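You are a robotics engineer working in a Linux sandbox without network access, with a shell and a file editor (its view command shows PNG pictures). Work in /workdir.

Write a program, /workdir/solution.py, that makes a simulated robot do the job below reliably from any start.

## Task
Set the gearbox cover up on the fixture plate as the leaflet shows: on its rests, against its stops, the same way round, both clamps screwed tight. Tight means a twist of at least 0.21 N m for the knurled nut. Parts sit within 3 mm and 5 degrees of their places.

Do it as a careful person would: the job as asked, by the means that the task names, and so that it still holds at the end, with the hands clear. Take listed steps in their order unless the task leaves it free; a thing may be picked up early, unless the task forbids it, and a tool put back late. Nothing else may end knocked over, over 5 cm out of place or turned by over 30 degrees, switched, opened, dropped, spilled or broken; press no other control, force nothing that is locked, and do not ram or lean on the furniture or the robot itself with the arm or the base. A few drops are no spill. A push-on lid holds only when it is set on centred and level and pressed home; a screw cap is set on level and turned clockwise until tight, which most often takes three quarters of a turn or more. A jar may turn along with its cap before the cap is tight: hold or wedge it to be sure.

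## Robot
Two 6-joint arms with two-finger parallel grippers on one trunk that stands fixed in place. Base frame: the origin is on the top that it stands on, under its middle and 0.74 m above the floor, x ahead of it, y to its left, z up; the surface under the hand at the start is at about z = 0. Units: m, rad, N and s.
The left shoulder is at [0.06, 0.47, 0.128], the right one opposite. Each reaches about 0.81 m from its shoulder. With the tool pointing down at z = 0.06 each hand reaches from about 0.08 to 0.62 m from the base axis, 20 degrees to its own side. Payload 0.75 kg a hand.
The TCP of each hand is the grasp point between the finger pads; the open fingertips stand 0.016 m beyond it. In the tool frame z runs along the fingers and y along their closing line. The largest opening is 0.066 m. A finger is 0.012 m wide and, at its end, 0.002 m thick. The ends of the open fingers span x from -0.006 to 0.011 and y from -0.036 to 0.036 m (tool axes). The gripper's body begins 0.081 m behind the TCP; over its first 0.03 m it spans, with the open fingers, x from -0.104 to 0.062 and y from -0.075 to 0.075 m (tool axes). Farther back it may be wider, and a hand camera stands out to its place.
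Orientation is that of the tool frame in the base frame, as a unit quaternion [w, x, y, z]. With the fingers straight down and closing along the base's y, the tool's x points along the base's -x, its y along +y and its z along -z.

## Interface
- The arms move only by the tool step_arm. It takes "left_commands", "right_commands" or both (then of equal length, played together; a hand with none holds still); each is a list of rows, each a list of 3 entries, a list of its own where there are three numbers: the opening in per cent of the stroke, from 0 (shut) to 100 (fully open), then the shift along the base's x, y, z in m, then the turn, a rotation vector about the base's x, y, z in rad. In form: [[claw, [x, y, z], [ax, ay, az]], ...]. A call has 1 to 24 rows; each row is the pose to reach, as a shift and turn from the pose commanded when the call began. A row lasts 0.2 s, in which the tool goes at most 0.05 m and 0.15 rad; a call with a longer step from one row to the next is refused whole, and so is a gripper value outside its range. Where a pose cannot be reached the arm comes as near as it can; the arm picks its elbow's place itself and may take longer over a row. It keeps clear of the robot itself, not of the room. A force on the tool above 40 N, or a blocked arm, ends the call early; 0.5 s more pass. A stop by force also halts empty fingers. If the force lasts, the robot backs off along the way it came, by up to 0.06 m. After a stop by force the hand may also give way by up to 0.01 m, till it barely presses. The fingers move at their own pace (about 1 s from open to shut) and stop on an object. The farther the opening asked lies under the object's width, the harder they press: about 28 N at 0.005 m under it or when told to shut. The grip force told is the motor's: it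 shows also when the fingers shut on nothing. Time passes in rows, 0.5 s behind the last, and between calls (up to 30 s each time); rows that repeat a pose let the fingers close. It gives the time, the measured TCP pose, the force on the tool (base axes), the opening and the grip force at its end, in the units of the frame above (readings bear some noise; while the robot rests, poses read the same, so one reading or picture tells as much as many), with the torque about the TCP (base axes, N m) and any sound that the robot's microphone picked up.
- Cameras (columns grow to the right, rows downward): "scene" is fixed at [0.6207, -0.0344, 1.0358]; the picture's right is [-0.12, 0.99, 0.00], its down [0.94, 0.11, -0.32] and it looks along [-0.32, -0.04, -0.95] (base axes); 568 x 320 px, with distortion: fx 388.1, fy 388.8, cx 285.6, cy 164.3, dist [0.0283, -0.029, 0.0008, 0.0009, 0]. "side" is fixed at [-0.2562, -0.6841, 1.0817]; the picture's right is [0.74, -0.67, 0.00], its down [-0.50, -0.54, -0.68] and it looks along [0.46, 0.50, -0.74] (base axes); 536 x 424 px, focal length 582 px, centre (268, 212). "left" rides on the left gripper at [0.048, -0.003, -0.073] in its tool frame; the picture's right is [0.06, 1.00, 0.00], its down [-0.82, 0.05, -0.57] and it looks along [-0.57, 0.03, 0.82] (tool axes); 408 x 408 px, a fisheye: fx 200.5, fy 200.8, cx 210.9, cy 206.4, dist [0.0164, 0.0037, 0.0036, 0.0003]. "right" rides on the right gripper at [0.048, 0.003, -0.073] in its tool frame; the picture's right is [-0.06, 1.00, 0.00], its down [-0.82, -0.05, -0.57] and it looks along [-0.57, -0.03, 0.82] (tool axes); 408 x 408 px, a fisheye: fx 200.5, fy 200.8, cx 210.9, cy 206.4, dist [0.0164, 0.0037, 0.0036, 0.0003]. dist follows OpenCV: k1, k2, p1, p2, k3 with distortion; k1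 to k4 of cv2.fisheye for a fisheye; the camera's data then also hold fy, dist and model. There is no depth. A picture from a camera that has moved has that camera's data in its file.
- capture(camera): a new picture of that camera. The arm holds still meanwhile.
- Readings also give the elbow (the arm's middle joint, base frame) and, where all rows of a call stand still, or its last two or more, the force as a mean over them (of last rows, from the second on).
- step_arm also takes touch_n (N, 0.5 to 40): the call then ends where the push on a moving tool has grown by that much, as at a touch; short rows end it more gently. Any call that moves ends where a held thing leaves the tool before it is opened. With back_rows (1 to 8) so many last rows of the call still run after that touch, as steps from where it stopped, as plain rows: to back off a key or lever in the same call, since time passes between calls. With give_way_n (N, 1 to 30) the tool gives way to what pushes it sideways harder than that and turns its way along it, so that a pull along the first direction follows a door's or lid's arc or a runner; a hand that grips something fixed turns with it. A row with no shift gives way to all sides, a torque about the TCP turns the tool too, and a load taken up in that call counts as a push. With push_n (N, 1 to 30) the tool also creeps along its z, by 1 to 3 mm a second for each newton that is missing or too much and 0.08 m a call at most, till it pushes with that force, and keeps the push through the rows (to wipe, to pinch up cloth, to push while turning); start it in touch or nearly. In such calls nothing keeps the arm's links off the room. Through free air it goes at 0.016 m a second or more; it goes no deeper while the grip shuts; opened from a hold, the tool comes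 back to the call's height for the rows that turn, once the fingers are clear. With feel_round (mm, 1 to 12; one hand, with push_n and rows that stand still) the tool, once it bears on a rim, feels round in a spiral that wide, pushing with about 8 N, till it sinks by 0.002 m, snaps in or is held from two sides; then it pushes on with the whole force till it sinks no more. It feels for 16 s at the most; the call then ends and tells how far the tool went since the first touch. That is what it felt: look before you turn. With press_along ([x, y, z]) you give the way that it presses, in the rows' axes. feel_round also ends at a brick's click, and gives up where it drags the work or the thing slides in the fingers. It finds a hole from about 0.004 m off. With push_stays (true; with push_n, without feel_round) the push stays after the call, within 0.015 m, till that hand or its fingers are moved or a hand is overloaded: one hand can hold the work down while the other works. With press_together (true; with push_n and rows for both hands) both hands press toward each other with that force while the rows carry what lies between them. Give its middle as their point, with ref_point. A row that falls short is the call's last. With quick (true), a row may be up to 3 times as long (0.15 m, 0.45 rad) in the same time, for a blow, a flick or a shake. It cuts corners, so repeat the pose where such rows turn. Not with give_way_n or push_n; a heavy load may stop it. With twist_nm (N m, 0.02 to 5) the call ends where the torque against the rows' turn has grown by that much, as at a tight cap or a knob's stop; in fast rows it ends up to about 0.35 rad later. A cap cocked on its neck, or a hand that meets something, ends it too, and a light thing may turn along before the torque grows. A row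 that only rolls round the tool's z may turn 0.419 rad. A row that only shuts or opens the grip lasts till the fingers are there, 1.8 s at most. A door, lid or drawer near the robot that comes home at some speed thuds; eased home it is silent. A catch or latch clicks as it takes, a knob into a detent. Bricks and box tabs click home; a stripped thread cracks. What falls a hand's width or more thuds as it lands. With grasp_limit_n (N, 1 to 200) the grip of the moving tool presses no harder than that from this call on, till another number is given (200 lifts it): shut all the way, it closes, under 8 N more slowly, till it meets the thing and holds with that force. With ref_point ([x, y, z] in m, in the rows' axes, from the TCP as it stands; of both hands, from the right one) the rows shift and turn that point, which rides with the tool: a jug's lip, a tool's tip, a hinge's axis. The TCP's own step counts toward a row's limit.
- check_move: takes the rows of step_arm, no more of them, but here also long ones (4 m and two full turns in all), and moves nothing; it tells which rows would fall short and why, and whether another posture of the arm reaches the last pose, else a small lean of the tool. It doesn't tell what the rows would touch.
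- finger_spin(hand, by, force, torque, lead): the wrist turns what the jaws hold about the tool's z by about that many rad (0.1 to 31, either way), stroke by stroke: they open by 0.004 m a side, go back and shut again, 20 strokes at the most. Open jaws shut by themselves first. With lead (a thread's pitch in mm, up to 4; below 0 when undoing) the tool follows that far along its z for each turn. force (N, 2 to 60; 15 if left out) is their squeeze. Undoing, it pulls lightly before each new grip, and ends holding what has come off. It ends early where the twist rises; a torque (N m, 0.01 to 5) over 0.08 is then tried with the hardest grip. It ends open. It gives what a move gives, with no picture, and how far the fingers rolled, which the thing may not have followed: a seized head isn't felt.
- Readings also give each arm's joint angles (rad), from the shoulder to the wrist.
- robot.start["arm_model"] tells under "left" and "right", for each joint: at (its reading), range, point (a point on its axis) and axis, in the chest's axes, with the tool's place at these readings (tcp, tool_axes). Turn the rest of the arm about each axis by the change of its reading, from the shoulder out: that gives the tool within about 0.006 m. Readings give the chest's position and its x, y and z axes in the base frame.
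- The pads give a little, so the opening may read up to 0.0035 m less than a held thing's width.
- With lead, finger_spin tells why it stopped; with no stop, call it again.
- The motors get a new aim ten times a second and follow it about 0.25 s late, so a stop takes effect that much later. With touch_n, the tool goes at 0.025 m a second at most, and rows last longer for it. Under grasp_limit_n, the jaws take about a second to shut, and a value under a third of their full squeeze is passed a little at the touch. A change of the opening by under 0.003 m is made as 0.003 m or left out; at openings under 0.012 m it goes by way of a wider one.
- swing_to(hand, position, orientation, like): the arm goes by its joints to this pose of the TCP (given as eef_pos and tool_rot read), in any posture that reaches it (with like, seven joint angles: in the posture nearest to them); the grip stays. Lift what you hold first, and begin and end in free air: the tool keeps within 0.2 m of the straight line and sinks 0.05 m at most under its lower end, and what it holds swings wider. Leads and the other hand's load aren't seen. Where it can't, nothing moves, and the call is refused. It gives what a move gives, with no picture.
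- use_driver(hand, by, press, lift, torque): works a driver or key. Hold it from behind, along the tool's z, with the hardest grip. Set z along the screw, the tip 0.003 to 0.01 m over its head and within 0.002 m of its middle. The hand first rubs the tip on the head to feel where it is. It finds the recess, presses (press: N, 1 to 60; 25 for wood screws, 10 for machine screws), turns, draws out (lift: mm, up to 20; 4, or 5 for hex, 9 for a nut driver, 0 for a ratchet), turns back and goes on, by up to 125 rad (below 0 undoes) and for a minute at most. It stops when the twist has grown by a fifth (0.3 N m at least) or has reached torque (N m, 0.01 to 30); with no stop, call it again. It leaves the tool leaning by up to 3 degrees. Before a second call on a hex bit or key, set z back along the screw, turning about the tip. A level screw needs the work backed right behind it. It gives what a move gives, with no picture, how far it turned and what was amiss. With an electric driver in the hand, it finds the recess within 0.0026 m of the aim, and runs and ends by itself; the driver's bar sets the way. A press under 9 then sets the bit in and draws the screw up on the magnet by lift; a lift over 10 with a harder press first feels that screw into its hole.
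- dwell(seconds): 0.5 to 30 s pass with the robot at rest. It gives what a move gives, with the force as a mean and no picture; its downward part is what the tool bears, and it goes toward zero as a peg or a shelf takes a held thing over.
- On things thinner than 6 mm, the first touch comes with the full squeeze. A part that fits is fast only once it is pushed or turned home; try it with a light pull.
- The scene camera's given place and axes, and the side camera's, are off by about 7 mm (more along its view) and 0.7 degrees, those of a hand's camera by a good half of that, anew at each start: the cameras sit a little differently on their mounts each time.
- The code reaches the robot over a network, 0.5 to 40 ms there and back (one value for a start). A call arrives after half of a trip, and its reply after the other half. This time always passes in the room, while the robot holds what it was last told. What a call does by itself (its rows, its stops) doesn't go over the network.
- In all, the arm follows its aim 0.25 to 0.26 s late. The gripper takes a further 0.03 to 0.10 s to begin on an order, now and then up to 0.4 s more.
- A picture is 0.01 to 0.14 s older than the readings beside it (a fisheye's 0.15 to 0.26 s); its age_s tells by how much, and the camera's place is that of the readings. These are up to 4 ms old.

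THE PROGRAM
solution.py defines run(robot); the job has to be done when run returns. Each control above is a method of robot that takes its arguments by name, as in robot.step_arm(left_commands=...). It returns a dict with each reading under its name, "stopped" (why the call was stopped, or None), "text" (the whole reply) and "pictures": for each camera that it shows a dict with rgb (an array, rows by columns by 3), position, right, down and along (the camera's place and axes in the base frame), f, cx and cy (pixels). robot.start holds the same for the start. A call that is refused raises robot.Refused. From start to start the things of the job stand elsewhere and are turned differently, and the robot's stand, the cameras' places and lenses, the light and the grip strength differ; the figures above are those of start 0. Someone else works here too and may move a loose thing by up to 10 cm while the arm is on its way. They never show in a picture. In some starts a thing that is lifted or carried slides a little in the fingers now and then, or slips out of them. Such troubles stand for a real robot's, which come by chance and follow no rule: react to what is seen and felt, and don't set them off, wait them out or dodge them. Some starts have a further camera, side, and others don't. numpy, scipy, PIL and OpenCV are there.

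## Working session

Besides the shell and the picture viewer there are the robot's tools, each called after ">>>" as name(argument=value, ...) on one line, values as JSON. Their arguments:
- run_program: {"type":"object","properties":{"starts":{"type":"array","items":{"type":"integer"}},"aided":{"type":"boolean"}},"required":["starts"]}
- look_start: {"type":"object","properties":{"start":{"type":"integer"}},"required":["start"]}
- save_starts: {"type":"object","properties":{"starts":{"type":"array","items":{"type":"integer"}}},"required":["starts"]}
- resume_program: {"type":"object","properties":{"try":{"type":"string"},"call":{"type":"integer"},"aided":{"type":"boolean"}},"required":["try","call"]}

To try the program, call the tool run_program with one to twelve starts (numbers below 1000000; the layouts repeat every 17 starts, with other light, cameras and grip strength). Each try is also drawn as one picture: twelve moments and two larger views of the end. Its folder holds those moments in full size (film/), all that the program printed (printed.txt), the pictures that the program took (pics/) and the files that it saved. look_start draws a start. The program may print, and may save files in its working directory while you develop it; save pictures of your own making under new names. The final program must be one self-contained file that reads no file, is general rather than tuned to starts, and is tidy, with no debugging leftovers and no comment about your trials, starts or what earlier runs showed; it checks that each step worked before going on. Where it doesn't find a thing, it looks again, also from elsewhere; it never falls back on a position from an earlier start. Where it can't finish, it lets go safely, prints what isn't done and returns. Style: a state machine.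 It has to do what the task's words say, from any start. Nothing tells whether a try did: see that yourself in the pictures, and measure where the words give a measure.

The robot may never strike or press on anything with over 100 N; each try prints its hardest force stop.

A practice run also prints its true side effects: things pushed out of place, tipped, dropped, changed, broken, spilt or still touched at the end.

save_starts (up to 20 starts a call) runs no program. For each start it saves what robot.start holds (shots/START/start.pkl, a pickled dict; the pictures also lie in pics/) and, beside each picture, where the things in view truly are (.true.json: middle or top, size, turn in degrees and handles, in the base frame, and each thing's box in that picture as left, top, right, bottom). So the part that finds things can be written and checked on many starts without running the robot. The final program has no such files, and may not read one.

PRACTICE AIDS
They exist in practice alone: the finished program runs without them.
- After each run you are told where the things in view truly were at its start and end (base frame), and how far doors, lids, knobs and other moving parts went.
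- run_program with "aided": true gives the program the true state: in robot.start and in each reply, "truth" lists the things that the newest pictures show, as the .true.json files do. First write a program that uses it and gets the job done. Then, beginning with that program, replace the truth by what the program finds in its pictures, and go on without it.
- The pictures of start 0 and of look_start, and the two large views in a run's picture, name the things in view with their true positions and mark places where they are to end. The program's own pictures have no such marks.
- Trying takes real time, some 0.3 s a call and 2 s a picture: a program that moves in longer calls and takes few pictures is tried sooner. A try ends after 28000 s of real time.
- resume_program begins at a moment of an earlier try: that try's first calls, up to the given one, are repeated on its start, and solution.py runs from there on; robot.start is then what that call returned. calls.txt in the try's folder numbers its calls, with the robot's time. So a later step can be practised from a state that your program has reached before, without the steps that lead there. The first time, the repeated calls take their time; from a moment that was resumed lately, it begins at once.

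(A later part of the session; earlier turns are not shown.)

```bash
cd /workdir && cat src/f_match.py src/d_plate.py src/c_view.py
```

```text
# ----------------------------------------------------------------------------------------------
# Finding things: their edges, drawn into several views, are matched with the edges seen there
# ----------------------------------------------------------------------------------------------

SIGHT_STEPS = np.array([1, 2.5, 5, 8, 12, 17, 24, 32, 44])[:, None, None] * MM
# How far a thing may well be from where it is supposed: along the base's axes, and about them.
LYING = np.r_[20 * MM, 20 * MM, 2 * MM, [10 * DEG] * 3]
STANDING = np.r_[20 * MM, 20 * MM, 0.8 * MM, 0.02 * DEG, 0.02 * DEG, 30 * DEG]
SETTLED = np.r_[3 * MM, 3 * MM, MM, DEG, DEG, 3 * DEG]
NEARBY = np.r_[2 * MM, 2 * MM, 0.5 * MM, 1.5 * DEG, 1.5 * DEG, 1.5 * DEG]


class Outline:
    """The edges of a thing as a view would show them."""

    def __init__(self, thing, view):
        kind, self.view = thing.kind, view
        eye = carried(inv(thing.pose), view.pose[:3, 3])
        points, tangents = map(np.vstack, zip(*(solid.edges(eye, kind.spacing) for solid in kind.solids + kind.marks)))
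        sight = points + SIGHT_STEPS * unit(eye - points)
        bare = np.min([solid.distance(sight).min(0) for solid in kind.solids], axis=0) > -0.3 * MM
        points, tangents = carried(thing.pose, points[bare]), tangents[bare] @ thing.pose[:3, :3].T
        shown = view.shows(points)
        self.share = shown.mean()
        points, tangents = points[shown], tangents[shown]
        self.pixels = view.project(points)
        # How the pixels move with a shift of the thing, and with a turn about its middle.
        self.slide = (view.project(points[:, None] + MM * np.eye(3)) - self.pixels[:, None]) / MM
        self.normals = unit((tangents[:, None] @ self.slide)[:, 0, ::-1] * [1, -1])
        push = (self.slide @ self.normals[..., None])[..., 0]
        self.slopes = np.hstack([push, np.cross(points - thing.middle, push)])

    def support(self, shifts):
        """For each shift of the thing, the sum over the points of how clearly an edge runs there."""
        xx, xy, yy = np.moveaxis(sample(self.view.edges, self.pixels + np.tensordot(shifts, self.slide, (1, 1))), -1, 0)
        x, y = self.normals.T
        return (((xx - yy) * (x * x - y * y) + 4 * xy * x * y) / (xx + yy + 0.025 ** 2)).sum(1)

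    def offsets(self, reach):
        """How far along its normal the nearest clear edge lies from each point, and its weight."""
        steps = np.arange(-4.5, 4.6, 0.5)
        tones = sample(self.view.tone, self.pixels[:, None] + steps[:, None] * self.normals[:, None])
        change = norm(tones[:, 3:] - tones[:, :-3], axis=2) / sample(self.view.level, self.pixels)[:, None]
        steps = steps[:-3] + 0.75
        before, peak, after = change[:, :-2], change[:, 1:-1], change[:, 2:]
        merit = ((peak >= before) & (peak >= after)) * peak / (peak + 0.1) * np.exp(-0.5 * (steps[1:-1] / reach) ** 2)
        best = np.arange(len(merit)), merit.argmax(1)
        fraction = (after - before)[best] / (2 * (2 * peak - before - after)[best] + 1e-6)
        return steps[1:-1][best[1]] + 0.5 * np.clip(fraction, -0.5, 0.5), merit[best] ** 2 * min(1.0, 25 / len(merit))


def outlines(thing, views):
    near = [view for view in views if unit(thing.middle - view.pose[:3, 3]) @ view.pose[:3, 2] > 0.1]
    return [outline for outline in (Outline(thing, view) for view in near) if len(outline.pixels) >= 8]


def edge_scores(lines, shifts):
    return sum(line.support(shifts) for line in lines) / sum(len(line.pixels) / line.share ** 0.5 for line in lines)


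def colour_share(thing, views):
    """How much of the main body has its kind's colour."""
    body = thing.solids[0]
    points = carried(body.pose, np.array(list(itertools.product((-0.55, 0, 0.55), repeat=3))) * body.half)
    found = np.concatenate([sample(view.colours[thing.kind.colour], view.project(points))[view.shows(points)]
                            for view in views])
    return found.mean() if len(found) else 0.0


def refined(thing, views, freedom, axes=np.eye(3)):
    """Draw a thing onto the nearest edges. Freedom says how far it may well be off along and about the axes."""
    start, kind, score = thing.pose @ shift(thing.kind.middle), thing.kind, 0.0
    both = np.kron(np.eye(2), axes)
    stiffness = both / freedom ** 2 @ both.T
    if kind.round:
        stiffness[3:, 3:] += np.outer(start[:3, 2], start[:3, 2]) / DEG ** 2
    pose = start
    for reach in (2.5, 2, 1.5, 1.2, 1, 1):
        lines = outlines(Thing(kind, pose @ shift(-kind.middle)), views)
        if not lines:
            return Thing(kind, thing.pose)
        offsets, weights = map(np.concatenate, zip(*(line.offsets(reach) for line in lines)))
        slopes, gone, step = np.vstack([line.slopes for line in lines]), difference(start, pose), np.zeros(6)
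        for _ in range(3):
            trust = slopes.T * weights / (1 + ((offsets - slopes @ step) / (0.6 * reach)) ** 2)
            step = np.linalg.solve(trust @ slopes + stiffness, trust @ offsets - stiffness @ gone)
        pose, score = displaced(pose, step), edge_scores(lines, step[None, :3])[0]
    thing = Thing(kind, pose @ shift(-kind.middle))
    thing.score = score * min(1.0, 0.3 + 2 * colour_share(thing, views))
    return thing


def matches(kind, poses, views, radius, step=1.3 * MM, keep=5):
    """The best fits of a thing to views, starting from poses that may be off by a radius on the level."""
    shifts = grid((-radius, radius + 1e-6), (-radius, radius + 1e-6), step).reshape(-1, 3)
    rough = []
    for pose in poses:
        lines = outlines(Thing(kind, pose), views)
        if lines:
            scores = edge_scores(lines, shifts)
            rough.append(Thing(kind, shift(shifts[scores.argmax()]) @ pose, scores.max()))
    rough.sort(key=lambda thing: -thing.score)
    return [refined(thing, views, STANDING if abs(thing.pose[2, 2]) > 0.999 else LYING) for thing in rough[:keep]]


def attitudes(kind):
    """The ways in which a part may lie."""
    def all_round(count, *tilts):
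        return [turn(EZ * 2 * math.pi * k / count) @ turn(tilt) for tilt in tilts for k in range(count)]

    if kind is COVER:
        return all_round(48, 0 * EY)
    if kind is CLAMP:
        return all_round(24, 0 * EY, 90 * DEG * EY, -90 * DEG * EY, 180 * DEG * EY)
    tilts = (36, 58, 90, 130) if kind is NUT else (72, 90, 108)
    return all_round(1, 0 * EY, 180 * DEG * EY) + all_round(16, *np.outer(tilts, DEG * EY))


def resting_poses(kind, place, floors):
    """A part in each attitude on each floor, with its middle over a place."""
    poses = []
    for attitude, floor in itertools.product(attitudes(kind), floors):
        middle = carried(attitude, kind.middle)
        poses.append(shift(*place[:2] - middle[:2], floor - carried(attitude, kind.skin)[:, 2].min()) @ attitude)
    return poses


def best_views(views, place, count=4):
    showing = [view for view in views if view.shows(place + grid((-0.008, 0.01), (-0.008, 0.01), 0.008)).mean() > 0.7]
    return sorted(showing, key=lambda view: norm(view.pose[:3, 3] - place))[:count]


def colour_map(views, colour, ground):
    """How much a level grid of points shows a colour, as a mean over the views that see them."""
    total, weight = np.zeros((2,) + ground.shape[:2], np.float32)
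    for view in views:
        pixels, distance = view.project(ground), norm(ground - view.pose[:3, 3], axis=2)
        trust = sample(view.free, pixels) * (distance < 0.42) * (0.25 / distance) ** 3
        total += trust * sample(view.colours[colour], pixels)
        weight += trust
    return total / (weight + 0.3)


def footprint_kernels(kind, spacing):
    """Filters that answer to a part's main body seen from above, against its surroundings."""
    body = Solid(np.eye(4), kind.solids[0].half, kind.round)
    reach = math.ceil((norm(body.half) + 9 * MM) / spacing) * spacing
    cells = grid((-reach, reach + 1e-6), (-reach, reach + 1e-6), spacing)
    for attitude in attitudes(kind):
        if attitude[2, 2] > -0.01 and attitude[0, 1] <= 0:
            off = np.min([body.placed(attitude).distance(cells + z * MM * EZ) for z in (-6, -3, 0, 3, 6)], axis=0)
            inside, around = off < -MM, (off > 2 * MM) & (off < 9 * MM)
            yield (inside / inside.sum() - around / around.sum()).astype(np.float32)


def colour_spots(kind, views, region):
    """Places where the views agree on a patch of a part's colour and shape, each with its clearness."""
    ground, kernels = grid(*region, 2 * MM), list(footprint_kernels(kind, 2 * MM))
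    heights = np.array([10, 21, 32, 44, 57]) * MM
    maps = [colour_map(views, kind.colour, ground + height * EZ) for height in heights]
    layers = [np.max([cv2.filter2D(shown, -1, kernel) for kernel in kernels], axis=0) for shown in maps]
    best, span = np.max(layers, axis=0), 2 * round(max(kind.solids[0].half) / (2.5 * MM)) + 1
    peaks = (best == cv2.dilate(best, np.ones((span, span)))) & (best > 0.15)
    spots = ground[peaks] + heights[np.argmax(layers, axis=0)[peaks], None] * EZ
    return sorted(zip(spots, best[peaks]), key=lambda entry: -entry[1])


# ----------------------------------------------------------------------------------------------
# The fixture plate. Its frame lies in the middle of its top; x runs from column 1 to 9, y from
# row A to F.
# ----------------------------------------------------------------------------------------------

PITCH = 25 * MM
BOARD_TOP, PLATE_TOP = 12 * MM, 34 * MM
PLATE_HALF = np.array([122, 84]) * MM
REST_HOLES, STOP_HOLES, STUD_HOLES = ("C3", "C7", "D5"), ("D2", "E3", "E7"), ("B3", "B7")
HOLE_NAMES = [row + column for row in "ABCDEF" for column in "123456789"]
SPARE_HOLES = [name for name in HOLE_NAMES if name not in REST_HOLES + STOP_HOLES + STUD_HOLES]


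def hole(name):
    return np.array([int(name[1]) - 5, "ABCDEF".index(name[0]) - 2.5, 0]) * PITCH


HOLES = np.array([hole(name) for name in HOLE_NAMES])
LETTERING = np.array([(x, -75 * MM, 0) for x in HOLES[:9, 0]] + [(-112 * MM, y, 0) for y in HOLES[::9, 1]])
LETTER_PATCH = grid((-3 * MM, 3.1 * MM), (-3 * MM, 3.1 * MM), MM).reshape(-1, 3)
RIM = np.array([(x, side * PLATE_HALF[1], 0, 0, side, 0) for x in np.linspace(-0.115, 0.115, 24) for side in (1, -1)]
               + [(side * PLATE_HALF[0], y, 0, side, 0, 0) for y in np.linspace(-0.078, 0.078, 16) for side in (1, -1)])
# How far a pose of the plate may move to make up for one pixel: before and after the calibration.
LOOSELY = np.r_[[60 * MM] * 3, [10 * DEG] * 3]
CLOSELY = np.r_[10 * MM, 10 * MM, 1.5 * MM, 0.5 * DEG, 0.5 * DEG, 2 * DEG]


@dataclass
class PlateSighting:
    pose: np.ndarray    # as seen from the view's pose; it may be a little out of level
    holes: np.ndarray   # the holes that were measured, in the plate's frame
    pixels: np.ndarray  # and where they are in the picture


def fit_points(view, start, points, pixels, slack=LOOSELY):
    """The pose that brings points onto their pixels, and the remaining errors."""
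    pose, weights = start, np.ones((len(points), 1))
    for _ in range(3):
        def residual(change):
            trial = pose @ twist(change)
            return np.r_[((view.project(carried(trial, points)) - pixels) * weights).ravel(),
                         untwist(inv(start) @ trial) / slack]
        pose = pose @ twist(gauss_newton(residual, 6, 1))
        errors = norm(view.project(carried(pose, points)) - pixels, axis=1)
        weights = 1 / np.hypot(1, errors[:, None] / max(0.5, np.median(errors)))
    return pose, errors


def hole_lattice(view, near):
    """A pose on the lattice of holes around a point, and the lattice points that show a hole."""
    ground = grid((near[0] - 0.22, near[0] + 0.22), (near[1] - 0.22, near[1] + 0.22), MM, PLATE_TOP)
    pixels = view.project(ground)
    top = cv2.GaussianBlur(sample(view.gray, pixels), (0, 0), 1.3)
    ring = cv2.circle(np.zeros((17, 17), np.uint8), (8, 8), 8, 1)
    low, high = cv2.erode(top, ring), cv2.dilate(top, ring)
    spots = ((top == cv2.erode(top, np.ones((13, 13)))) & (top < 0.85 * low) & (high < 1.5 * low) & (low < 180)
             & (sample(view.free, pixels) > 0.99))
    points, pixels = ground[spots], pixels[spots]
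    steps = points[:, None] - points
    neighbours = np.abs(norm(steps, axis=2) - PITCH) < 4 * MM
    if neighbours.sum() < 12:
        return None
    bearing = np.arctan2(steps[..., 1], steps[..., 0])
    yaw = np.angle(np.exp(4j * bearing[neighbours]).sum()) / 4
    square = neighbours & (np.cos(4 * (bearing - yaw)) > 0.8)
    seed = np.argmax(square.sum(1) + 0.2 * square @ square.sum(1) - norm(points - view.pose[:3, 3], axis=1))
    pose = shift(points[seed]) @ turn(EZ * yaw)
    for radius, tolerance in ((40, 4), (60, 4), (85, 4), (120, 4), (250, 2.5), (250, 2.5)):
        eye, rays = carried(inv(pose), view.pose[:3, 3]), view.rays(pixels) @ pose[:3, :3]
        hits = eye - rays * eye[2] / rays[:, 2:]
        nodes = np.round(hits / PITCH) * PITCH
        good = (norm(hits - nodes, axis=1) < tolerance * MM) & (norm(nodes, axis=1) < radius * MM)
        if good.sum() < 4:
            return None
        pose, _ = fit_points(view, pose, nodes[good], pixels[good])
    return pose, nodes[good]


def plate_doubts(view, pose, shade):
    """How much in a view speaks against the plate's rim and white lettering being at a pose."""
    def probe(points):
        pixels = view.project(carried(pose, points))
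        return sample(view.gray, pixels) / shade, sample(view.free, pixels) > 0.99

    def plate_like(points):
        level, shown = probe(points)
        return (level > 0.6) & (level < 1.4), shown

    inside, shown_inside = plate_like(RIM[:, :3] - 3 * MM * RIM[:, 3:])
    outside, shown_outside = plate_like(RIM[:, :3] + 12 * MM * RIM[:, 3:])
    marks, shown = probe(LETTERING[:, None] + LETTER_PATCH)
    lettered = marks.max(1) > 1.25 * marks.min(1)
    return ((shown_inside & ~inside).sum() + 0.6 * (shown_outside & outside).sum()
            + np.where(lettered, -1, 2)[shown.all(1)].sum())


def measure_plate(view, pose, slack=LOOSELY, fewest=8):
    """Refine a pose of the plate on the centres of its holes."""
    patch = grid((-8 * MM, 8.1 * MM), (-8 * MM, 8.1 * MM), 0.5 * MM).reshape(-1, 3)
    radius = norm(patch, axis=1)
    for _ in range(2):
        pixels = view.project(carried(pose, HOLES[:, None] + patch))
        shade = sample(view.gray, pixels)
        ring = shade[:, (radius > 6 * MM) & (radius < 8 * MM)]
        low, level, high = np.percentile(ring, (5, 50, 95), axis=1)
        darkest = shade[:, radius < 3 * MM].min(1)
        dark = np.clip((level[:, None] - shade) / (level - darkest + 2)[:, None] * 2 - 0.5, 0, 1) * (radius < 5.5 * MM)
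        facing = unit(view.pose[:3, 3] - carried(pose, HOLES)) @ pose[:3, 2]
        good = ((high - low < 0.3 * level) & (darkest < 0.7 * level) & (dark.sum(1) > 32) & (dark.sum(1) < 200)
                & (facing > 0.45) & (sample(view.free, pixels).min(1) > 0.99))
        if good.sum() < fewest:
            return None
        centres = HOLES[good] + dark[good] @ patch / dark[good].sum(1, keepdims=True)
        holes, pixels = HOLES[good] - 0.7 * MM * EZ, view.project(carried(pose, centres))
        pose, errors = fit_points(view, pose, holes, pixels, slack)
    good = errors < 1.0
    return PlateSighting(pose, holes[good], pixels[good]) if good.sum() >= max(fewest, 0.75 * len(good)) else None


def find_plate(view, expected=None):
    """Find the plate in a view. An expected pose is favoured where the view leaves doubt."""
    near = view.ground(view.centre, PLATE_TOP) if expected is None else expected[:3, 3]
    lattice = hole_lattice(view, near)
    if lattice is None:
        return None
    origin, nodes = lattice
    shade = np.median(sample(view.gray, view.project(carried(origin, nodes + 7 * MM * EX))))
    readings = []
    for quarter, seed in itertools.product(range(4), HOLES):
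        layout = turn(EZ * quarter * math.pi / 2) @ shift(-seed)
        strays = (np.abs(carried(inv(layout), nodes)[:, :2]) > PLATE_HALF - 10 * MM).any(1).sum()
        if strays <= 2 + 0.1 * len(nodes):
            pose = origin @ layout
            familiar = expected is not None and norm(difference(expected, pose) * [1, 1, 0, 0, 0, 0.1]) < 6 * MM
            readings.append((plate_doubts(view, pose, shade) + 3 * strays - 15 * familiar, pose))
    readings.sort(key=lambda reading: reading[0])
    if not readings or (len(readings) > 1 and readings[0][0] > readings[1][0] - 8):
        return None
    return measure_plate(view, readings[0][1])


# ----------------------------------------------------------------------------------------------
# Pictures
# ----------------------------------------------------------------------------------------------

def picture_pose(picture):
    return axes_pose(picture["right"], picture["down"], picture["along"], picture["position"])


def sample(image, pixels):
    """Bilinear samples of an image at an array of pixel positions; 0 outside it."""
    flat = pixels.reshape(-1, pixels.shape[-2], 2).astype(np.float32)
    return cv2.remap(image, flat, None, cv2.INTER_LINEAR).reshape(pixels.shape[:-1] + image.shape[2:])


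def grid(x_range, y_range, spacing, height=0.0):
    x, y = np.meshgrid(np.arange(*x_range, spacing), np.arange(*y_range, spacing))
    return np.stack([x, y, np.full_like(x, height)], -1)


class View:
    """A picture of a hand's fisheye camera, and where it was taken from."""

    def __init__(self, picture, arm):
        self.rgb = picture["rgb"].astype(np.float32)
        self.gray = self.rgb.mean(2)
        self.focal = np.array([picture["f"], picture["fy"]])
        self.centre = np.array([picture["cx"], picture["cy"]])
        self.warp = np.r_[picture["dist"][::-1], 1.0]
        self.joints = arm.joints
        self.tool = arm.forward(self.joints)
        self.pose = self.tool @ arm.mount
        self.free = self.unhidden(arm.width + (1.5 if arm.opening else 6) * MM)
        logs = np.log(self.rgb + 12)
        self.tint = logs[..., [0, 2]] - logs[..., 1:2] - arm.cast
        self.tone = np.dstack([self.gray, self.rgb[..., [0, 2]] - self.rgb[..., 1:2]])
        self.level = cv2.GaussianBlur(self.gray, (0, 0), 4) + 25

    @cached_property
    def edges(self):
        """The structure tensor of brightness and colour: its entries xx, xy and yy."""
        soft = cv2.GaussianBlur(self.tone, (0, 0), 0.6)
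        across, down = (cv2.Scharr(soft, cv2.CV_32F, dx, 1 - dx) / (32 * self.level[..., None]) for dx in (1, 0))
        return np.dstack([(across * across).sum(2), (across * down).sum(2), (down * down).sum(2)])

    @cached_property
    def colours(self):
        """For each material, how much each pixel looks like it, from 0 to 1."""
        def ramp(values, none, full):
            return np.clip((values - none) / (full - none), 0, 1).astype(np.float32)

        red, blue = self.tint[..., 0], self.tint[..., 1]
        lit = ramp(self.gray, 25, 45)
        return {"red": ramp(red, 0.35, 0.65),
                "brass": ramp(blue, -0.28, -0.5) * ramp(blue, -1.1, -0.85) * ramp(np.abs(red - 0.2), 0.35, 0.2) * lit,
                "grey": ramp(np.hypot(red, blue), 0.2, 0.07) * lit,
                "steel": ramp(np.hypot(red, blue), 0.3, 0.12) * ramp(self.gray, 75, 110),
                "blue": ramp(red, -0.15, -0.33) * ramp(blue, 0.05, 0.2),
                "wood": ramp(blue, -0.05, -0.13) * ramp(red, 0.35, 0.25) * lit}

    def unhidden(self, opening):
        """1 where the picture shows the room rather than the hand itself or the lens's rim."""
        free = np.zeros(self.gray.shape, np.uint8)
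        cv2.circle(free, tuple(self.centre.astype(int).tolist()), 222, 1, -1)
        free[round(self.centre[1] + 0.9 * self.focal[1]):] = 0
        free[:2] = free[-2:] = free[:, :2] = free[:, -2:] = 0
        for side in (1, -1):
            sections = finger_sections(opening, side, np.linspace(16.5, -76, 16) * MM)
            corners = self.project(carried(self.tool, sections))
            for pair in zip(corners, corners[1:]):
                cv2.fillConvexPoly(free, cv2.convexHull(np.vstack(pair).round().astype(np.int32)), 0)
        return free.astype(np.float32)

    def pixels(self, local):
        """Pixel positions of points in the camera's frame."""
        across = np.hypot(local[..., 0], local[..., 1]) + 1e-12
        angle = np.minimum(np.arctan2(across, local[..., 2]), 1.7)
        scale = angle * np.polyval(self.warp, angle * angle) / across
        return local[..., :2] * scale[..., None] * self.focal + self.centre

    def project(self, points):
        return self.pixels((points - self.pose[:3, 3]) @ self.pose[:3, :3])

    def local_rays(self, pixels):
        plane = (np.asarray(pixels, float) - self.centre) / self.focal
        angle = radius = norm(plane, axis=-1, keepdims=True) + 1e-12
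        for _ in range(5):
            angle = radius / np.polyval(self.warp, angle * angle)
        return np.concatenate([plane * np.sin(angle) / radius, np.cos(angle)], -1)

    def rays(self, pixels):
        return self.local_rays(pixels) @ self.pose[:3, :3].T

    def ground(self, pixels, height):
        """Where the rays through some pixels meet a level plane."""
        rays = self.rays(pixels)
        return self.pose[:3, 3] + rays * (self.pose[2, 3] - height) / np.maximum(-rays[..., 2:], 1e-3)

    def shows(self, points):
        return sample(self.free, self.project(np.atleast_2d(points))) > 0.99
```

```bash
cd /workdir && cat lg.sh mk.sh; cat dev/rp.py; cat dev/rr.py; cat dev/t30.py; cat dev/t27.py; ls dev; ls runs | tail -15
```

```text
#!/bin/bash
# lg.sh run : short log
cd /workdir/runs; for r in "$@"; do for d in $r*; do echo "== $d"; cat $d/printed.txt | cut -c1-200 | head -20; grep -E "^#|feel|in place False" $d/log.txt | grep -vE "^#[0-9]+ (CARRY|CHECK|PUT|PICK|CHOOSE) [0-9]" | sed -E 's/ [0-9]+s cpu//' | cut -c1-${W:-130}; done; done
#!/bin/bash
# mk.sh [python lines...] : dev build with options
cd /workdir; printf '%s\n' "$@" > dev/opt.py; python build.py dev/base.py dev/j.py dev/opt.py; python -m py_compile solution.py; rm -rf __pycache__/solution*
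# offline replay helpers for Job runs
import sol,glob,pickle,os,time
exec(open('/workdir/dev/base.py').read(),sol.__dict__)
from sol import *
from ld import FA,entries,show,draw
class NoRobot:
    start=None;Refused=Exception
def last(s): return os.path.basename(sorted(glob.glob(f'/workdir/runs/*_start{s}'))[-1])
def job_at(pat):
    j=restore(pat,Counted(NoRobot()));return j
def mk(e):
    a=FA(e['arm'],e['nominal'],e['offset'],e['mount'],e['width'],e['foot']);a.cast=e['cast']
    a.joints=e['joints'] if 'joints' in e else a.nominal_joints(picture_pose(e['pic'])@inv(e['nominal'])); a.opening=e.get('opening',a.opening)
    v=View(dict(e['pic'],rgb=cv2.imdecode(np.frombuffer(e['png'],np.uint8),1)),a);v.truth=e['truth'];v.tag=e['tag'];v.call=e['call'];v.arm=a
    return v
def views(run,lo=0,hi=1e9,tag=None): return [mk(e) for e in entries(run) if lo<e['call']<=hi and (tag is None or e['tag']==tag)]
def brief(p): return '%s(%d,%d,%d t%.0f s%.2f)'%(p.kind.name,*(p.middle*1e3),p.tilt/DEG,p.score)
from tq import *
import sys
run,lo,hi,h=sys.argv[1],int(sys.argv[2]),int(sys.argv[3]),sys.argv[4]
for n,a,b,R in replies(run):
    if lo<=n<=hi and R: print(n,re.sub(r"[{}']|_commands|step_arm","",a[len(str(n))+2:])[:75],'|',[round(x*1e3,1) for x in R[h+'_eef_pos']],'F',R[h+'_contact_force'],'w',R[h+'_width'],R.get('sound',''),re.search('stopped in[^;]*',b).group(0)[:70] if 'stopped in' in b else '')
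from rp import *
import sys
run=sys.argv[1]; lo,hi=int(sys.argv[2]),int(sys.argv[3]); kind=sys.argv[4]
V=views(run,lo,hi)
for v in V:
    print(v.call,v.tag,v.arm.name,mm(v.tool[:3,3]),[(mm(t['centre']),t['tilt']) for t in v.truth if kind in t['name']])
show([v.rgb[::-1,::-1] for v in V[-8:]],'a',4)
from rp import *
import sys
run=sys.argv[1]; ims=[]
cps=sorted(glob.glob(f'/workdir/runs/{run}/cp_*'))
for call in map(int,sys.argv[2:]):
    v=views(run,call-1,call)[0]
    cp=[c for c in cps if int(os.path.basename(c)[3:7])>=call][0]
    j=job_at(run+'/'+os.path.basename(cp))
    g=j.load.grasp if j.load else None
    if g is None:
        j=job_at(run+'/'+os.path.basename([c for c in cps if int(os.path.basename(c)[3:7])<call][-1]))
        j.load.arm.look=lambda:v; j.load.arm.link.readings={j.load.arm.name+'_width':j.load.grasp.width-.0015}
        Arm.pose=property(lambda s:v.tool)
        j.measure_load(CARRIED); g=j.load.grasp
    th=Thing(j.load.kind,v.tool@inv(g.pose)); print(call,mm(carried(inv(v.tool),th.middle)),mm(carried(inv(v.pose),th.middle)))
    v.rgb=np.minimum(v.rgb*1.3,255); ims.append(draw(v,[th],40,5,True))
show(ims,'a',4)
CAL.pkl
base.py
cal_004_start0.pkl
cal_004_start13.pkl
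cal_004_start4.pkl
e1.py
e2.py
e3.py
e4.py
j.py
k0.py
k1.py
k2.py
lay.py
ld.py
o1
o2
opt.py
rp.py
rr.py
sight.pkl
sol.py
t1.py
t10.py
t11.py
t12.py
t13.py
t14.py
t15.py
t16.py
t17.py
t18.py
t19.py
t2.py
t20.py
t21.py
t22.py
t23.py
t24.py
t25.py
t26.py
t27.py
t28.py
t29.py
t3.py
t30.py
t31.py
t32.py
t33.py
t34.py
t4.py
t5.py
t6.py
t7.py
t8.py
t9.py
tq.py
x1.py
x2.py
x3.py
x4.py
xall.py
xkin.py
xlib.py
021_start7
022_start2
023_start2
024_start0
024_start10
024_start11
024_start12
024_start13
024_start14
024_start3
024_start4
024_start5
024_start6
024_start8
024_start9
```

```bash
cd /workdir && cat dev/devrun.py 2>/dev/null || ls dev/*.py | head -5; cat build.py
```

```text
dev/base.py
dev/e1.py
dev/e2.py
dev/e3.py
dev/e4.py
import sys,glob
# build.py [extra files...] : solution.py = src/*.py + extras ; also dev/sol.py (importable)
core=''.join(open(f).read() for f in sorted(glob.glob('/workdir/src/*.py')))
open('/workdir/dev/sol.py','w').write(core)
if len(sys.argv)>1 and sys.argv[1]=='-': sys.exit()
open('/workdir/solution.py','w').write(core+''.join('\n\n'+open(f).read() for f in sys.argv[1:]))
```

```bash
cd /workdir && cat dev/base.py dev/j.py dev/ld.py dev/tq.py; cat dev/e4.py
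```

```text
# ---- development aids ----
import pickle, time, sys, os, glob, types
np.set_printoptions(precision=2,suppress=True,linewidth=170)
NAMES={'rest button':REST,'stop post':STOP,'cast gearbox cover':COVER,'heel clamp':CLAMP,'knurled nut':NUT}
CENTRES={REST:(0,0,3),STOP:(0,0,11),COVER:(0,0,13),CLAMP:(0,-2,21),NUT:(0,0,7.5)}
LOG=[]; TRUTH=[]; TAG=['']; CALLS=[0]
def mmd(d): return np.round(np.asarray(d)*([1e3]*3+[1/DEG]*3),1).tolist()
def mm(d): return np.round(np.asarray(d)*1e3,1).tolist()
class Counted:
    def __init__(s,robot): s._r=robot; s.start=robot.start; s.Refused=robot.Refused
    def __getattr__(s,n):
        f=getattr(s._r,n)
        def g(**k):
            CALLS[0]+=1; r=f(**k)
            with open('replies.txt','a') as o: o.write('#%d %s %s\n   %s\n'%(CALLS[0],n,{a:(b if 'commands' not in a else '%d rows claw %.0f to %s'%(len(b),b[-1][0],mmd(np.r_[b[-1][1],b[-1][2]]))) for a,b in k.items()},'' if n=='capture' else r['text'].replace('\n',' | ')))
            return r
        return g
def _look(self):
    r=self.link.robot.capture(camera=self.name); p=r['pictures'][self.name]; v=View(p,self)
    v.truth=r.get('truth') or []; v.index=len(LOG); TRUTH[:]=v.truth
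    e=dict(pic={k:x for k,x in p.items() if k!='rgb'},png=cv2.imencode('.png',p['rgb'])[1].tobytes(),arm=self.name,width=self.width,offset=self.offset.copy(),foot=self.foot.copy(),mount=self.mount.copy(),nominal=self.nominal_mount,truth=v.truth,tag=TAG[0],cast=self.cast.copy(),call=CALLS[0],joints=v.joints,opening=self.opening)
    LOG.append(CALLS[0])
    with open('views.pkl','ab') as f: pickle.dump(e,f)
    return v
Arm.look=_look
def true_part(t,frame=np.eye(4)):
    k=NAMES[t['name']]
    return Thing(k,frame@shift(t['centre'])@turn(EZ*t['yaw']*DEG)@turn(EX*t['tilt']*DEG)@shift(-np.array(CENTRES[k])*MM))
def centre(th): return carried(th.pose,np.array(CENTRES[th.kind])*MM)
def true_things(robot):
    out=[]
    for t in robot.start['truth']:
        if not any(t['name']==o['name'] and t['centre']==o['centre'] for o in out): out.append(t)
    return out
def true_plate(T):
    t=[t for t in T if t['name']=='fixture plate'][0]
    return shift(*t['centre'][:2],PLATE_TOP)@turn(EZ*t['yaw']*DEG)
G=globals()
class _P(pickle.Pickler):
    def persistent_id(s,o):
        if isinstance(o,Counted): return ('robot',)
        if isinstance(o,Kind): return ('g',[k for k,v in G.items() if v is o][0])
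        if isinstance(o,type) and G.get(o.__name__) is o and o.__module__==Arm.__module__: return ('g',o.__name__)
        if isinstance(o,types.MethodType): return ('m',o.__self__,o.__name__)
    def reducer_override(s,o):
        if isinstance(o,type): return NotImplemented
        if G.get(type(o).__name__) is type(o) and type(o).__module__==Arm.__module__ and not isinstance(o,Exception):
            d=dict(o.__dict__)
            if isinstance(o,Link): d['readings']=None
            return (object.__new__,(type(o),),d)
        return NotImplemented
def checkpoint(obj,name=''):
    with open('cp_%04d_%s.pkl'%(CALLS[0],name),'wb') as f: _P(f).dump((CALLS[0],obj))
def restore(path,robot):
    class U(pickle.Unpickler):
        def persistent_load(s,p): return robot if p[0]=='robot' else G[p[1]] if p[0]=='g' else getattr(p[1],p[2])
    CALLS[0],obj=U(open(glob.glob('/workdir/runs/'+path)[0],'rb')).load()
    obj.link.readings=robot.start
    return obj
# ---- dev runner ----
RESUME=None; UNTIL=None; VERBOSE=1
def say(*a):
    with open('log.txt','a') as f: print(*a,file=f)
def terr(job,th):
    if not TRUTH or not hasattr(job,'frame'): return ''
    T=[t for t in TRUTH if NAMES.get(t['name']) is th.kind]
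    if not T: return '?'
    c=carried(inv(job.frame),centre(th)); t=min(T,key=lambda t:norm(c-t['centre']))
    return 'err%s t%.0f/%d'%(mm(c-t['centre']),th.tilt/DEG,t['tilt'])
def brief(p): return '%s(%d,%d,%d t%.0f s%.2f)'%(p.kind.name,*(p.middle*1e3),p.tilt/DEG,p.score)
def wrap(cls,name,after):
    f=getattr(cls,name)
    def g(self,*a,**k):
        n=CALLS[0]; r=f(self,*a,**k); m=after(self,r,*a,**k)
        if m is not None: say('    #%d+%d'%(n,CALLS[0]-n),name,m)
        return r
    setattr(cls,name,g)
wrap(Arm,'settle',lambda s,r,*a,**k:mmd(r))
wrap(Arm,'grip',lambda s,r,o,**k:'%s %.0f -> %.1f %s'%(s.name,o*1e3,s.width*1e3,r or ''))
wrap(Job,'lower',lambda s,r,arm,seat,h:'aim %.0f at %s F %s'%(h*1e3,mmd(difference(seat,arm.pose)),arm.reading('contact_force')))
_ml=Job.measure_load
def _measure(s,fr):
    g=s.load.grasp.pose; v=_ml(s,fr); m=shift(s.load.kind.middle)
    say('    #%d in hand'%CALLS[0],mm((inv(s.load.grasp.pose)@m)[:3,3]),'change',mmd(difference(inv(g)@m,inv(s.load.grasp.pose)@m)),terr(s,s.load.part)); return v
Job.measure_load=_measure
_ip=Job.in_place
def _inp(seen,target):
    r=_ip(seen,target); say('    #%d in place'%CALLS[0],r,'%.2f'%seen.score,mm(seen.middle-target.middle),'tilt %.1f'%(seen.tilt/DEG),'' if seen.kind.round else 'yaw %.1f'%(difference(target.pose,seen.pose)[5]/DEG)); return r
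Job.in_place=staticmethod(_inp)
def run(robot):
    robot=Counted(robot)
    if RESUME:
        job=restore(RESUME,robot); job.state=State[job.state]
    else: job=Job(robot)
    while job.state is not State.DONE:
        state=job.state; job.state=state.name; checkpoint(job,state.name); job.state=state; TAG[0]=state.name
        if UNTIL and UNTIL(job): break
        n=CALLS[0]; t=time.process_time(); sb=job.setbacks; job.step(); m=''
        if state is State.CALIBRATE and 'truth' in robot.start and robot.start['truth']:
            job.frame=job.world.plate@inv(true_plate(true_things(robot))); m=mmd(untwist(job.frame))
        if state is State.SURVEY: m=' '.join(map(brief,job.world.loose))
        if state in(State.CHOOSE,State.INSPECT,State.CARRY) and job.site and job.part:
            w=job.way; d=lambda st:st.arm.name[0].upper()+'%.0f'%(st.grasp.slant/DEG)
            m='%s <- %s %s'%(job.site.name,brief(job.part),w and w.put and '%s>%s %s %.1f'%(d(w.take),d(w.put),'site' if w.target is job.site else 'stage%s'%mm(w.target.middle),w.cost))+(' '+terr(job,job.part) if state is State.INSPECT else '')
        say('#%d %s%s %.0fs cpu t=%.0f'%(n,state.name,' SETBACK' if job.setbacks>sb else '',time.process_time()-t,job.link.readings['clock']),m)
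wrap(Arm,'feel_round',lambda s,r:'')
wrap(Arm,'roll',lambda s,r,a,p,**k:'%.2f %s w%.1f %s'%(s.joints[5],(r or '')[:60],s.width*1e3,mm(s.pose[:3,3])) if k else None)
_mp=World.move_plate
def _move(s,pose):
    old=s.plate; _mp(s,pose); say('    #%d plate'%CALLS[0],[mmd(difference(old,s.plate))[k] for k in (0,1,5)])
World.move_plate=_move

_du=Job.draw_up
def _draw(arm):
    r=_du(arm); say('    #%d draw_up %.2f q6 %.2f w%.1f grip %.0f'%(CALLS[0],r,arm.joints[5],arm.width*1e3,arm.reading('gripper_force'))); return r
Job.draw_up=staticmethod(_draw)
from sol import *
import pickle,glob,time,os
np.set_printoptions(precision=2,suppress=True,linewidth=170)
NAMES={'rest button':REST,'stop post':STOP,'cast gearbox cover':COVER,'heel clamp':CLAMP,'knurled nut':NUT}
def mmd(d): return np.round(np.asarray(d)*([1e3]*3+[1/DEG]*3),1).tolist()
def mm(d): return np.round(np.asarray(d)*1e3,1).tolist()
class FA(Arm):
    width=0
    joints=None
    opening=STROKE
    def __init__(s,name,nominal,offset,mount,width=STROKE,foot=np.eye(4)):
        s.foot=foot;s.cast=np.zeros(2,np.float32)
        s.name=name;s.side=1 if name=='left' else -1;s.shoulder=SHOULDER*[1,s.side,1];s.nominal_mount=nominal;s.offset=offset;s.mount=mount;s.width=width;s.opening=0 if width<.06 else STROKE
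def entries(run):
    out=[]
    with open(f'/workdir/runs/{run}/views.pkl','rb') as f:
        while True:
            try: out.append(pickle.load(f))
            except EOFError: break
    return out
def mkview(e,cal=None):
    o,m,ft=(e["offset"],e["mount"],e.get("foot",np.eye(4))) if cal is None else (tuple(cal[e["arm"]])+(np.eye(4),))[:3]
    a=FA(e['arm'],e['nominal'],o,m,e["width"],ft)
    a.joints=e['joints'] if 'joints' in e else a.nominal_joints(picture_pose(e['pic'])@inv(e['nominal']))
    v=View(dict(e['pic'],rgb=cv2.imdecode(np.frombuffer(e['png'],np.uint8),1)),a);v.truth=e['truth'];v.tag=e['tag'];v.arm=a
    return v
def cal(run): return pickle.load(open(f'/workdir/runs/{run}/cal.pkl','rb'))
def true_plate(T):
    t=[t for t in T if t['name']=='fixture plate'][0]
    return shift(*t['centre'][:2],PLATE_TOP)@turn(EZ*t['yaw']*DEG)
def runs(*pats): return [os.path.basename(r) for p in pats for r in sorted(glob.glob(f'/workdir/runs/{p}_start*'),key=lambda r:int(r.split('start')[1]))]
def show(ims,out,cols=4,scale=1):
    ims=[cv2.resize(np.clip(i,0,255).astype(np.uint8),None,fx=scale,fy=scale,interpolation=cv2.INTER_CUBIC) if scale!=1 else np.clip(i,0,255).astype(np.uint8) for i in ims]
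    H=max(i.shape[0] for i in ims);W=max(i.shape[1] for i in ims);S=np.zeros((-(-len(ims)//cols)*H,cols*W,3),np.uint8)
    for k,i in enumerate(ims): S[k//cols*H:k//cols*H+i.shape[0],k%cols*W:k%cols*W+i.shape[1]]=i if i.ndim==3 else i[...,None]
    cv2.imwrite(f'/workdir/v/{out}.png',S[...,::-1])
def true_part(t):
    k=NAMES[t['name']]; c={REST:(0,0,3),STOP:(0,0,11),COVER:(0,0,13),CLAMP:(0,-2,21),NUT:(0,0,7.5)}[k]
    return Thing(k,shift(t['centre'])@turn(EZ*t['yaw']*DEG)@turn(EX*t['tilt']*DEG)@shift(-np.array(c)*MM))
def centre(th): return carried(th.pose,np.array({REST:(0,0,3),STOP:(0,0,11),COVER:(0,0,13),CLAMP:(0,-2,21),NUT:(0,0,7.5)}[th.kind])*MM)
def draw(v,things,R=None,s=3,mask=False):
    im=cv2.resize(v.rgb*((.6+.4*v.free[...,None]) if mask else 1),None,fx=s,fy=s,interpolation=cv2.INTER_CUBIC)
    for th in things:
        for o in outlines(th,[v]):
            for p in o.pixels: cv2.circle(im,tuple(np.round((p+.5)*s-.5).astype(int).tolist()),1,(0,255,0) if th.kind is not NUT else (255,0,255),-1)
    if R: im=cv2.getRectSubPix(im,(2*R*s,2*R*s),tuple(np.clip(v.project(things[0].middle)*s,0,408*s).tolist()))
    return im[::-1,::-1]
def views_of(r,CAL=None):
    V=[];E=entries(r);W=true_plate(cal(r)['truth']);cast={}
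    for e in E:
        v=mkview(e,CAL and CAL[r])
        if e['arm'] not in cast and v.shows(W[:3,3]).all() and e['tag']=='cal' and find_plate(v):
            p=carried(find_plate(v).pose,HOLES+[.009,0,0]);cast[e['arm']]=np.median(sample(v.tint,v.project(p))[v.shows(p)],0)
        V.append(v)
    for v in V: v.tint-=cast[v.arm.name]-v.arm.cast
    return V
import sys,re
def replies(run):
    txt=open(f'/workdir/runs/{run}/replies.txt').read().split('\n'); out=[]
    for a,b in zip(txt[::2],txt[1::2]):
        R={}
        for f in b.split(' | '):
            if ':' in f:
                k,v=f.strip().split(':',1)
                try: R[k]=eval(v)
                except Exception: R[k]=v
        out.append((int(a[1:].split()[0]),a,b,R))
    return out
if __name__=='__main__':
  for run in sys.argv[1:]:
    print(run); prev=None
    for n,a,b,R in replies(run):
        if 'twist_nm' in a:
            h='left' if 'left_commands' in a else 'right'; P=prev
            st=re.search(r'stopped in row (\d+)',b); rows=re.search(r"'(\d+) rows",a).group(1)
            if st or int(rows)<20: print(' ',n,rows,'stop',st and st.group(1),'q6 %.2f'%R[h+'_joint angles'][6],'Mz',P[h+'_moment'][2],'->',R[h+'_moment'][2],'F',R[h+'_contact_force'],'grip',R[h+'_gripper_force'],'w',R[h+'_width'],'moved',[round(1e3*(x-y),1) for x,y in zip(R[h+'_eef_pos'],P[h+'_eef_pos'])],R.get('sound',''))
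        if R: prev=R
def nut_yaw(j,arm):
    r=j.link.robot.capture(camera=arm.name); T=r.get('truth') or []
    n=[t for t in T if t['name']=='knurled nut' and norm(np.array(t['centre'][:2])-j.site.middle[:2])<.02]
    o=[(t['name'][:5],t['yaw']) for t in T if t['name'] in('fixture plate','heel clamp')]
    return (n[0]['yaw'],mm(n[0]['centre'])) if n else None,[x[1] for x in o]
def rep(j,arm,tag,look=True):
    say(tag,'aim %.2f q6 %.3f'%(arm.nominal_joints(arm.aim)[5],arm.joints[5]),'Mz',arm.reading('moment')[2],'F',arm.reading('contact_force'),'w %.1f'%(arm.width*1e3),mm(arm.pose[:3,3]),nut_yaw(j,arm) if look else '')
def tighten(self):
    site, opening = self.site, 39 * MM
    def stroke_start(arm,a=-ROLL):
        joints = arm.inverse(shift(carried(site.pose, EZ * (FINGER[0, 0] + 5 * MM))) @ DOWN)
        return arm.forward(np.r_[joints[:5], a])
    arm = min(self.arms, key=lambda arm: norm(arm.shoulder - site.middle))
    self.take_turn(arm); arm.opening = opening
    self.travel(arm, shift(EZ * 24 * MM) @ stroke_start(arm)); self.world.track_plate(arm.look())
    arm.settle(shift(EZ * 22 * MM) @ stroke_start(arm), 1.5 * MM)
    for k in range(7):
        arm.settle(stroke_start(arm), 0.8 * MM); arm.grip(0.0); arm.roll(ROLL if k<6 else 1.5,0.23); rep(self,arm,'stroke',k>4)
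        arm.grip(opening); arm.roll(-ROLL,0.4)
    arm.settle(stroke_start(arm), 0.8 * MM); arm.grip(0.0); rep(self,arm,'pre')
    for a in np.arange(-2.6,0.5,0.1): arm.roll(a,0.05); rep(self,arm,'fw')
    arm.grip(opening); self.lift(arm,.03)
    return State.DONE
Job.tighten=tighten
```

```bash
cd /workdir && W=170 ./lg.sh 024_start5; grep -n "" runs/024_start5/log.txt | sed -n '/clamp/,$p' | cut -c1-190 | tail -90
```

```text
== 024_start5
#0 CALIBRATE t=112 [1.4, -4.8, 0.0, 0.0, 0.0, 0.7]
#52 SURVEY t=168 cover(474,190,21 t0 s0.61) clamp(432,-229,58 t0 s0.75) clamp(433,-309,58 t0 s0.66) stop(369,119,21 t91 s0.70) stop(403,295,38 t0 s0.60) stop(458,301,38 t
#76 INSPECT t=219 rest at C3 <- rest(360,187,30 t0 s0.79) L8>L8 site 0.7 err[2.8, 0.7, 0.6] t0/0
#108 INSPECT t=278 rest at C7 <- rest(413,211,30 t0 s0.76) L0>L0 stage[281.7, -4.0, 42.0] 2.6 err[3.2, -0.4, 0.4] t0/0
#171 INSPECT t=400 rest at D5 <- rest(329,245,30 t0 s0.78) L8>L8 site 1.3 err[4.1, 1.1, -0.4] t0/0
#209 INSPECT t=467 stop at D2 <- stop(403,295,38 t0 s0.92) L0>L0 site 0.2 err[4.3, -0.2, 0.3] t0/0
#242 INSPECT t=528 stop at E3 <- stop(457,301,38 t0 s0.91) L0>L0 site 0.2 err[4.2, -0.6, 0.1] t0/0
#272 INSPECT t=590 stop at E7 <- stop(369,119,22 t90 s0.73) L105>R16 site 4.2 err[2.1, 0.5, 1.5] t90/90
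#292 HAND_OVER t=662 
#324 INSPECT t=725 cover <- cover(473,190,20 t0 s0.77) L16>L16 site 2.2 err[2.9, -1.1, -0.1] t0/0
#365 INSPECT t=811 clamp at B3 <- clamp(432,-229,58 t0 s0.84) R0>R0 site 0.3 err[-1.6, -0.4, 0.7] t0/0
#398 INSPECT t=862 clamp at B7 <- clamp(433,-309,58 t0 s0.82) R0>R0 site 0.3 err[-2.3, -0.5, 0.1] t0/0
#429 INSPECT t=914 nut at B3 <- nut(352,-342,22 t0 s0.74) R0>R0 site 0.0 err[-2.2, 0.3, -0.4] t0/0
#461 TIGHTEN t=1082 
#525 INSPECT t=1097 nut at B7 <- nut(512,-348,21 t0 s0.71) R0>R0 site 0.2 err[-2.4, -1.1, -0.7] t0/0
#552 TIGHTEN t=1277 
#636 FINISH t=1283 
254:    #478+2 settle [-0.2, 0.1, 1.0, 0.1, 0.0, -0.0]
255:    #480+1 grip right 0 -> 25.6 
256:    #481+1 roll 2.69  w25.3 [318.5, -64.6, 95.9]
257:    #482+1 grip right 39 -> 39.4 
258:    #484+2 settle [0.1, -0.2, -0.6, -0.1, 0.3, 0.1]
259:    #486+1 grip right 0 -> 25.9 
260:    #487+1 roll 2.69  w25.3 [318.1, -65.0, 99.6]
261:    #488+1 grip right 39 -> 39.0 
262:    #490+4 settle [0.5, 0.5, -0.1, 0.1, 0.0, -0.1]
263:    #494+1 grip right 0 -> 26.2 
264:    #495+1 roll 2.69  w25.3 [318.1, -65.0, 97.1]
265:    #496+1 grip right 39 -> 39.0 
266:    #498+1 settle [0.1, -0.4, 0.5, -0.0, 0.1, -0.0]
267:    #499+1 grip right 0 -> 25.6 
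268:    #500+1 roll 2.69  w25.3 [318.6, -64.4, 98.5]
269:    #501+1 grip right 39 -> 39.0 
270:    #503+2 settle [0.2, -0.2, 0.9, -0.1, -0.1, -0.1]
271:    #505+1 grip right 0 -> 25.9 
272:    #506+1 roll 2.31 stopped in row 23 (right hand): the torque grew by the amoun w25.3 [318.3, -64.6, 96.4]
273:    #508+1 grip right 39 -> 39.0 
274:    #510+1 settle [-0.4, 0.1, -0.8, -0.1, -0.1, -0.0]
275:    #511+1 grip right 0 -> 26.9 
276:    #518 draw_up 0.33 q6 -2.25 w25.3 grip 22
277:    #518+1 grip right 39 -> 39.0 
278:    #525 in place True 0.71 [-0.6, 0.6, 0.1] tilt 0.4 
279:#461 TIGHTEN 1s cpu t=1082 
280:#525 CHOOSE 1s cpu t=1082 nut at B7 <- nut(512,-348,21 t0 s0.72) R0>R0 site 0.2
281:#525 INSPECT 2s cpu t=1097 nut at B7 <- nut(512,-348,21 t0 s0.71) R0>R0 site 0.2 err[-2.4, -1.1, -0.7] t0/0
282:    #533+1 grip right 42 -> 41.9 
283:    #534+1 settle [0.4, 0.4, -0.0, -0.1, 0.1, -0.0]
284:    #535+3 settle [0.6, 0.4, 0.2, -0.0, -0.0, -0.0]
285:    #538+1 grip right 0 -> 25.3 
286:    #540 in hand [-2.0, 0.3, 11.2] change [-1.7, 0.3, -0.0, 0.0, 0.0, -0.0] err[-2.0, -1.0, -0.7] t0/0
287:#531 PICK 0s cpu t=1112 
288:#541 CARRY 0s cpu t=1112 nut at B7 <- nut(512,-348,21 t0 s0.71) R0>R0 site 0.1
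289:    #542+1 settle [0.7, -0.1, 3.1, 0.3, -0.3, 0.1]
290:    #544 in hand [-2.0, 0.3, 11.1] change [-0.0, -0.0, -0.1, 0.0, 0.0, -0.0] err[-0.8, 0.0, 0.5] t0/1
291:    #544 plate [-0.4, 0.3, -0.0]
292:    #544+1 settle [-0.1, 0.1, -0.6, 0.0, -0.2, 0.1]
293:    #545+1 lower aim 6 at [-0.1, -0.1, 7.8, -0.1, 0.1, -0.0] F [5.1, 5.7, 15.7]
294:    #546+1 lower aim 2 at [0.1, 0.2, 7.4, -0.0, -0.1, -0.0] F [5.3, 4.7, 16.8]
295:    #548+1 grip right 42 -> 42.2 
296:#541 PUT 0s cpu t=1126 
297:    #550+1 grip right 66 -> 65.9 
298:    #552 plate [-0.2, 0.1, 0.1]
299:    #552 in place True 0.73 [0.1, 0.1, 0.0] tilt 0.0 
300:#550 CHECK 0s cpu t=1128 
301:#552 CHOOSE 0s cpu t=1128 nut at B7 <- nut(415,-88,93 t0 s0.73) R0>R0 site 0.1
302:    #555 plate [0.2, -0.2, -0.1]
303:    #555+5 settle [-1.0, -0.8, -2.5, -0.2, 0.5, -0.3]
304:    #560+5 settle [0.4, 0.2, 2.0, 0.2, -0.2, -0.2]
305:    #565+1 grip right 0 -> 26.9 
306:    #566+1 roll 2.69  w26.6 [415.7, -89.0, 94.5]
307:    #567+1 grip right 39 -> 38.7 
308:    #569+3 settle [0.4, 0.4, -0.6, 0.0, -0.1, -0.2]
309:    #572+1 grip right 0 -> 25.9 
310:    #573+1 roll 2.69  w25.0 [415.7, -89.1, 96.8]
311:    #574+1 grip right 39 -> 39.0 
312:    #576+2 settle [-0.0, -0.1, 0.1, 0.0, -0.2, -0.2]
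313:    #578+1 grip right 0 -> 25.3 
314:    #579+1 roll 2.69  w25.3 [415.8, -88.1, 98.4]
315:    #580+1 grip right 39 -> 39.0 
316:    #582+5 settle [1.0, 0.9, 3.2, 0.5, -0.3, 0.2]
317:    #587+1 grip right 0 -> 25.9 
318:    #588+1 roll 2.69  w25.0 [415.7, -88.6, 94.7]
319:    #589+1 grip right 39 -> 39.0 
320:    #591+5 settle [0.8, -0.1, 2.0, 0.2, -0.2, -0.2]
321:    #596+1 grip right 0 -> 25.6 
322:    #597+1 roll 2.68  w25.0 [415.4, -88.9, 95.3]
323:    #598+1 grip right 39 -> 39.0 
324:    #600+1 settle [0.5, -0.1, 0.5, 0.0, 0.0, -0.4]
325:    #601+1 grip right 0 -> 25.3 
326:    #602+1 roll 2.69  w25.3 [415.6, -88.1, 97.8]
327:    #603+1 grip right 39 -> 39.0 
328:    #605+3 settle [-0.0, 0.4, -0.4, 0.1, -0.1, 0.2]
329:    #608+1 grip right 0 -> 25.6 
330:    #609+1 roll 2.68 stopped in row 24 (right hand): the torque grew by the amoun w25.3 [415.3, -88.4, 98.0]
331:    #611+1 grip right 39 -> 39.0 
332:    #613+1 settle [0.5, -0.4, 0.8, 0.1, 0.1, -0.1]
333:    #614+1 grip right 0 -> 26.2 
334:    #621 draw_up 0.29 q6 -2.23 w26.2 grip 22
335:    #621+1 grip right 39 -> 39.0 
336:    #623+3 settle [0.4, -0.2, -0.4, -0.3, 0.2, -0.1]
337:    #626+1 grip right 0 -> 25.3 
338:    #630 draw_up 0.33 q6 -2.49 w25.6 grip 23
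339:    #630+1 grip right 39 -> 39.4 
340:    #636 in place True 0.73 [-0.4, -0.0, 0.5] tilt 0.3 
341:#552 TIGHTEN 1s cpu t=1277 
342:#636 CHOOSE 0s cpu t=1277 
343:#636 FINISH 0s cpu t=1283 
```

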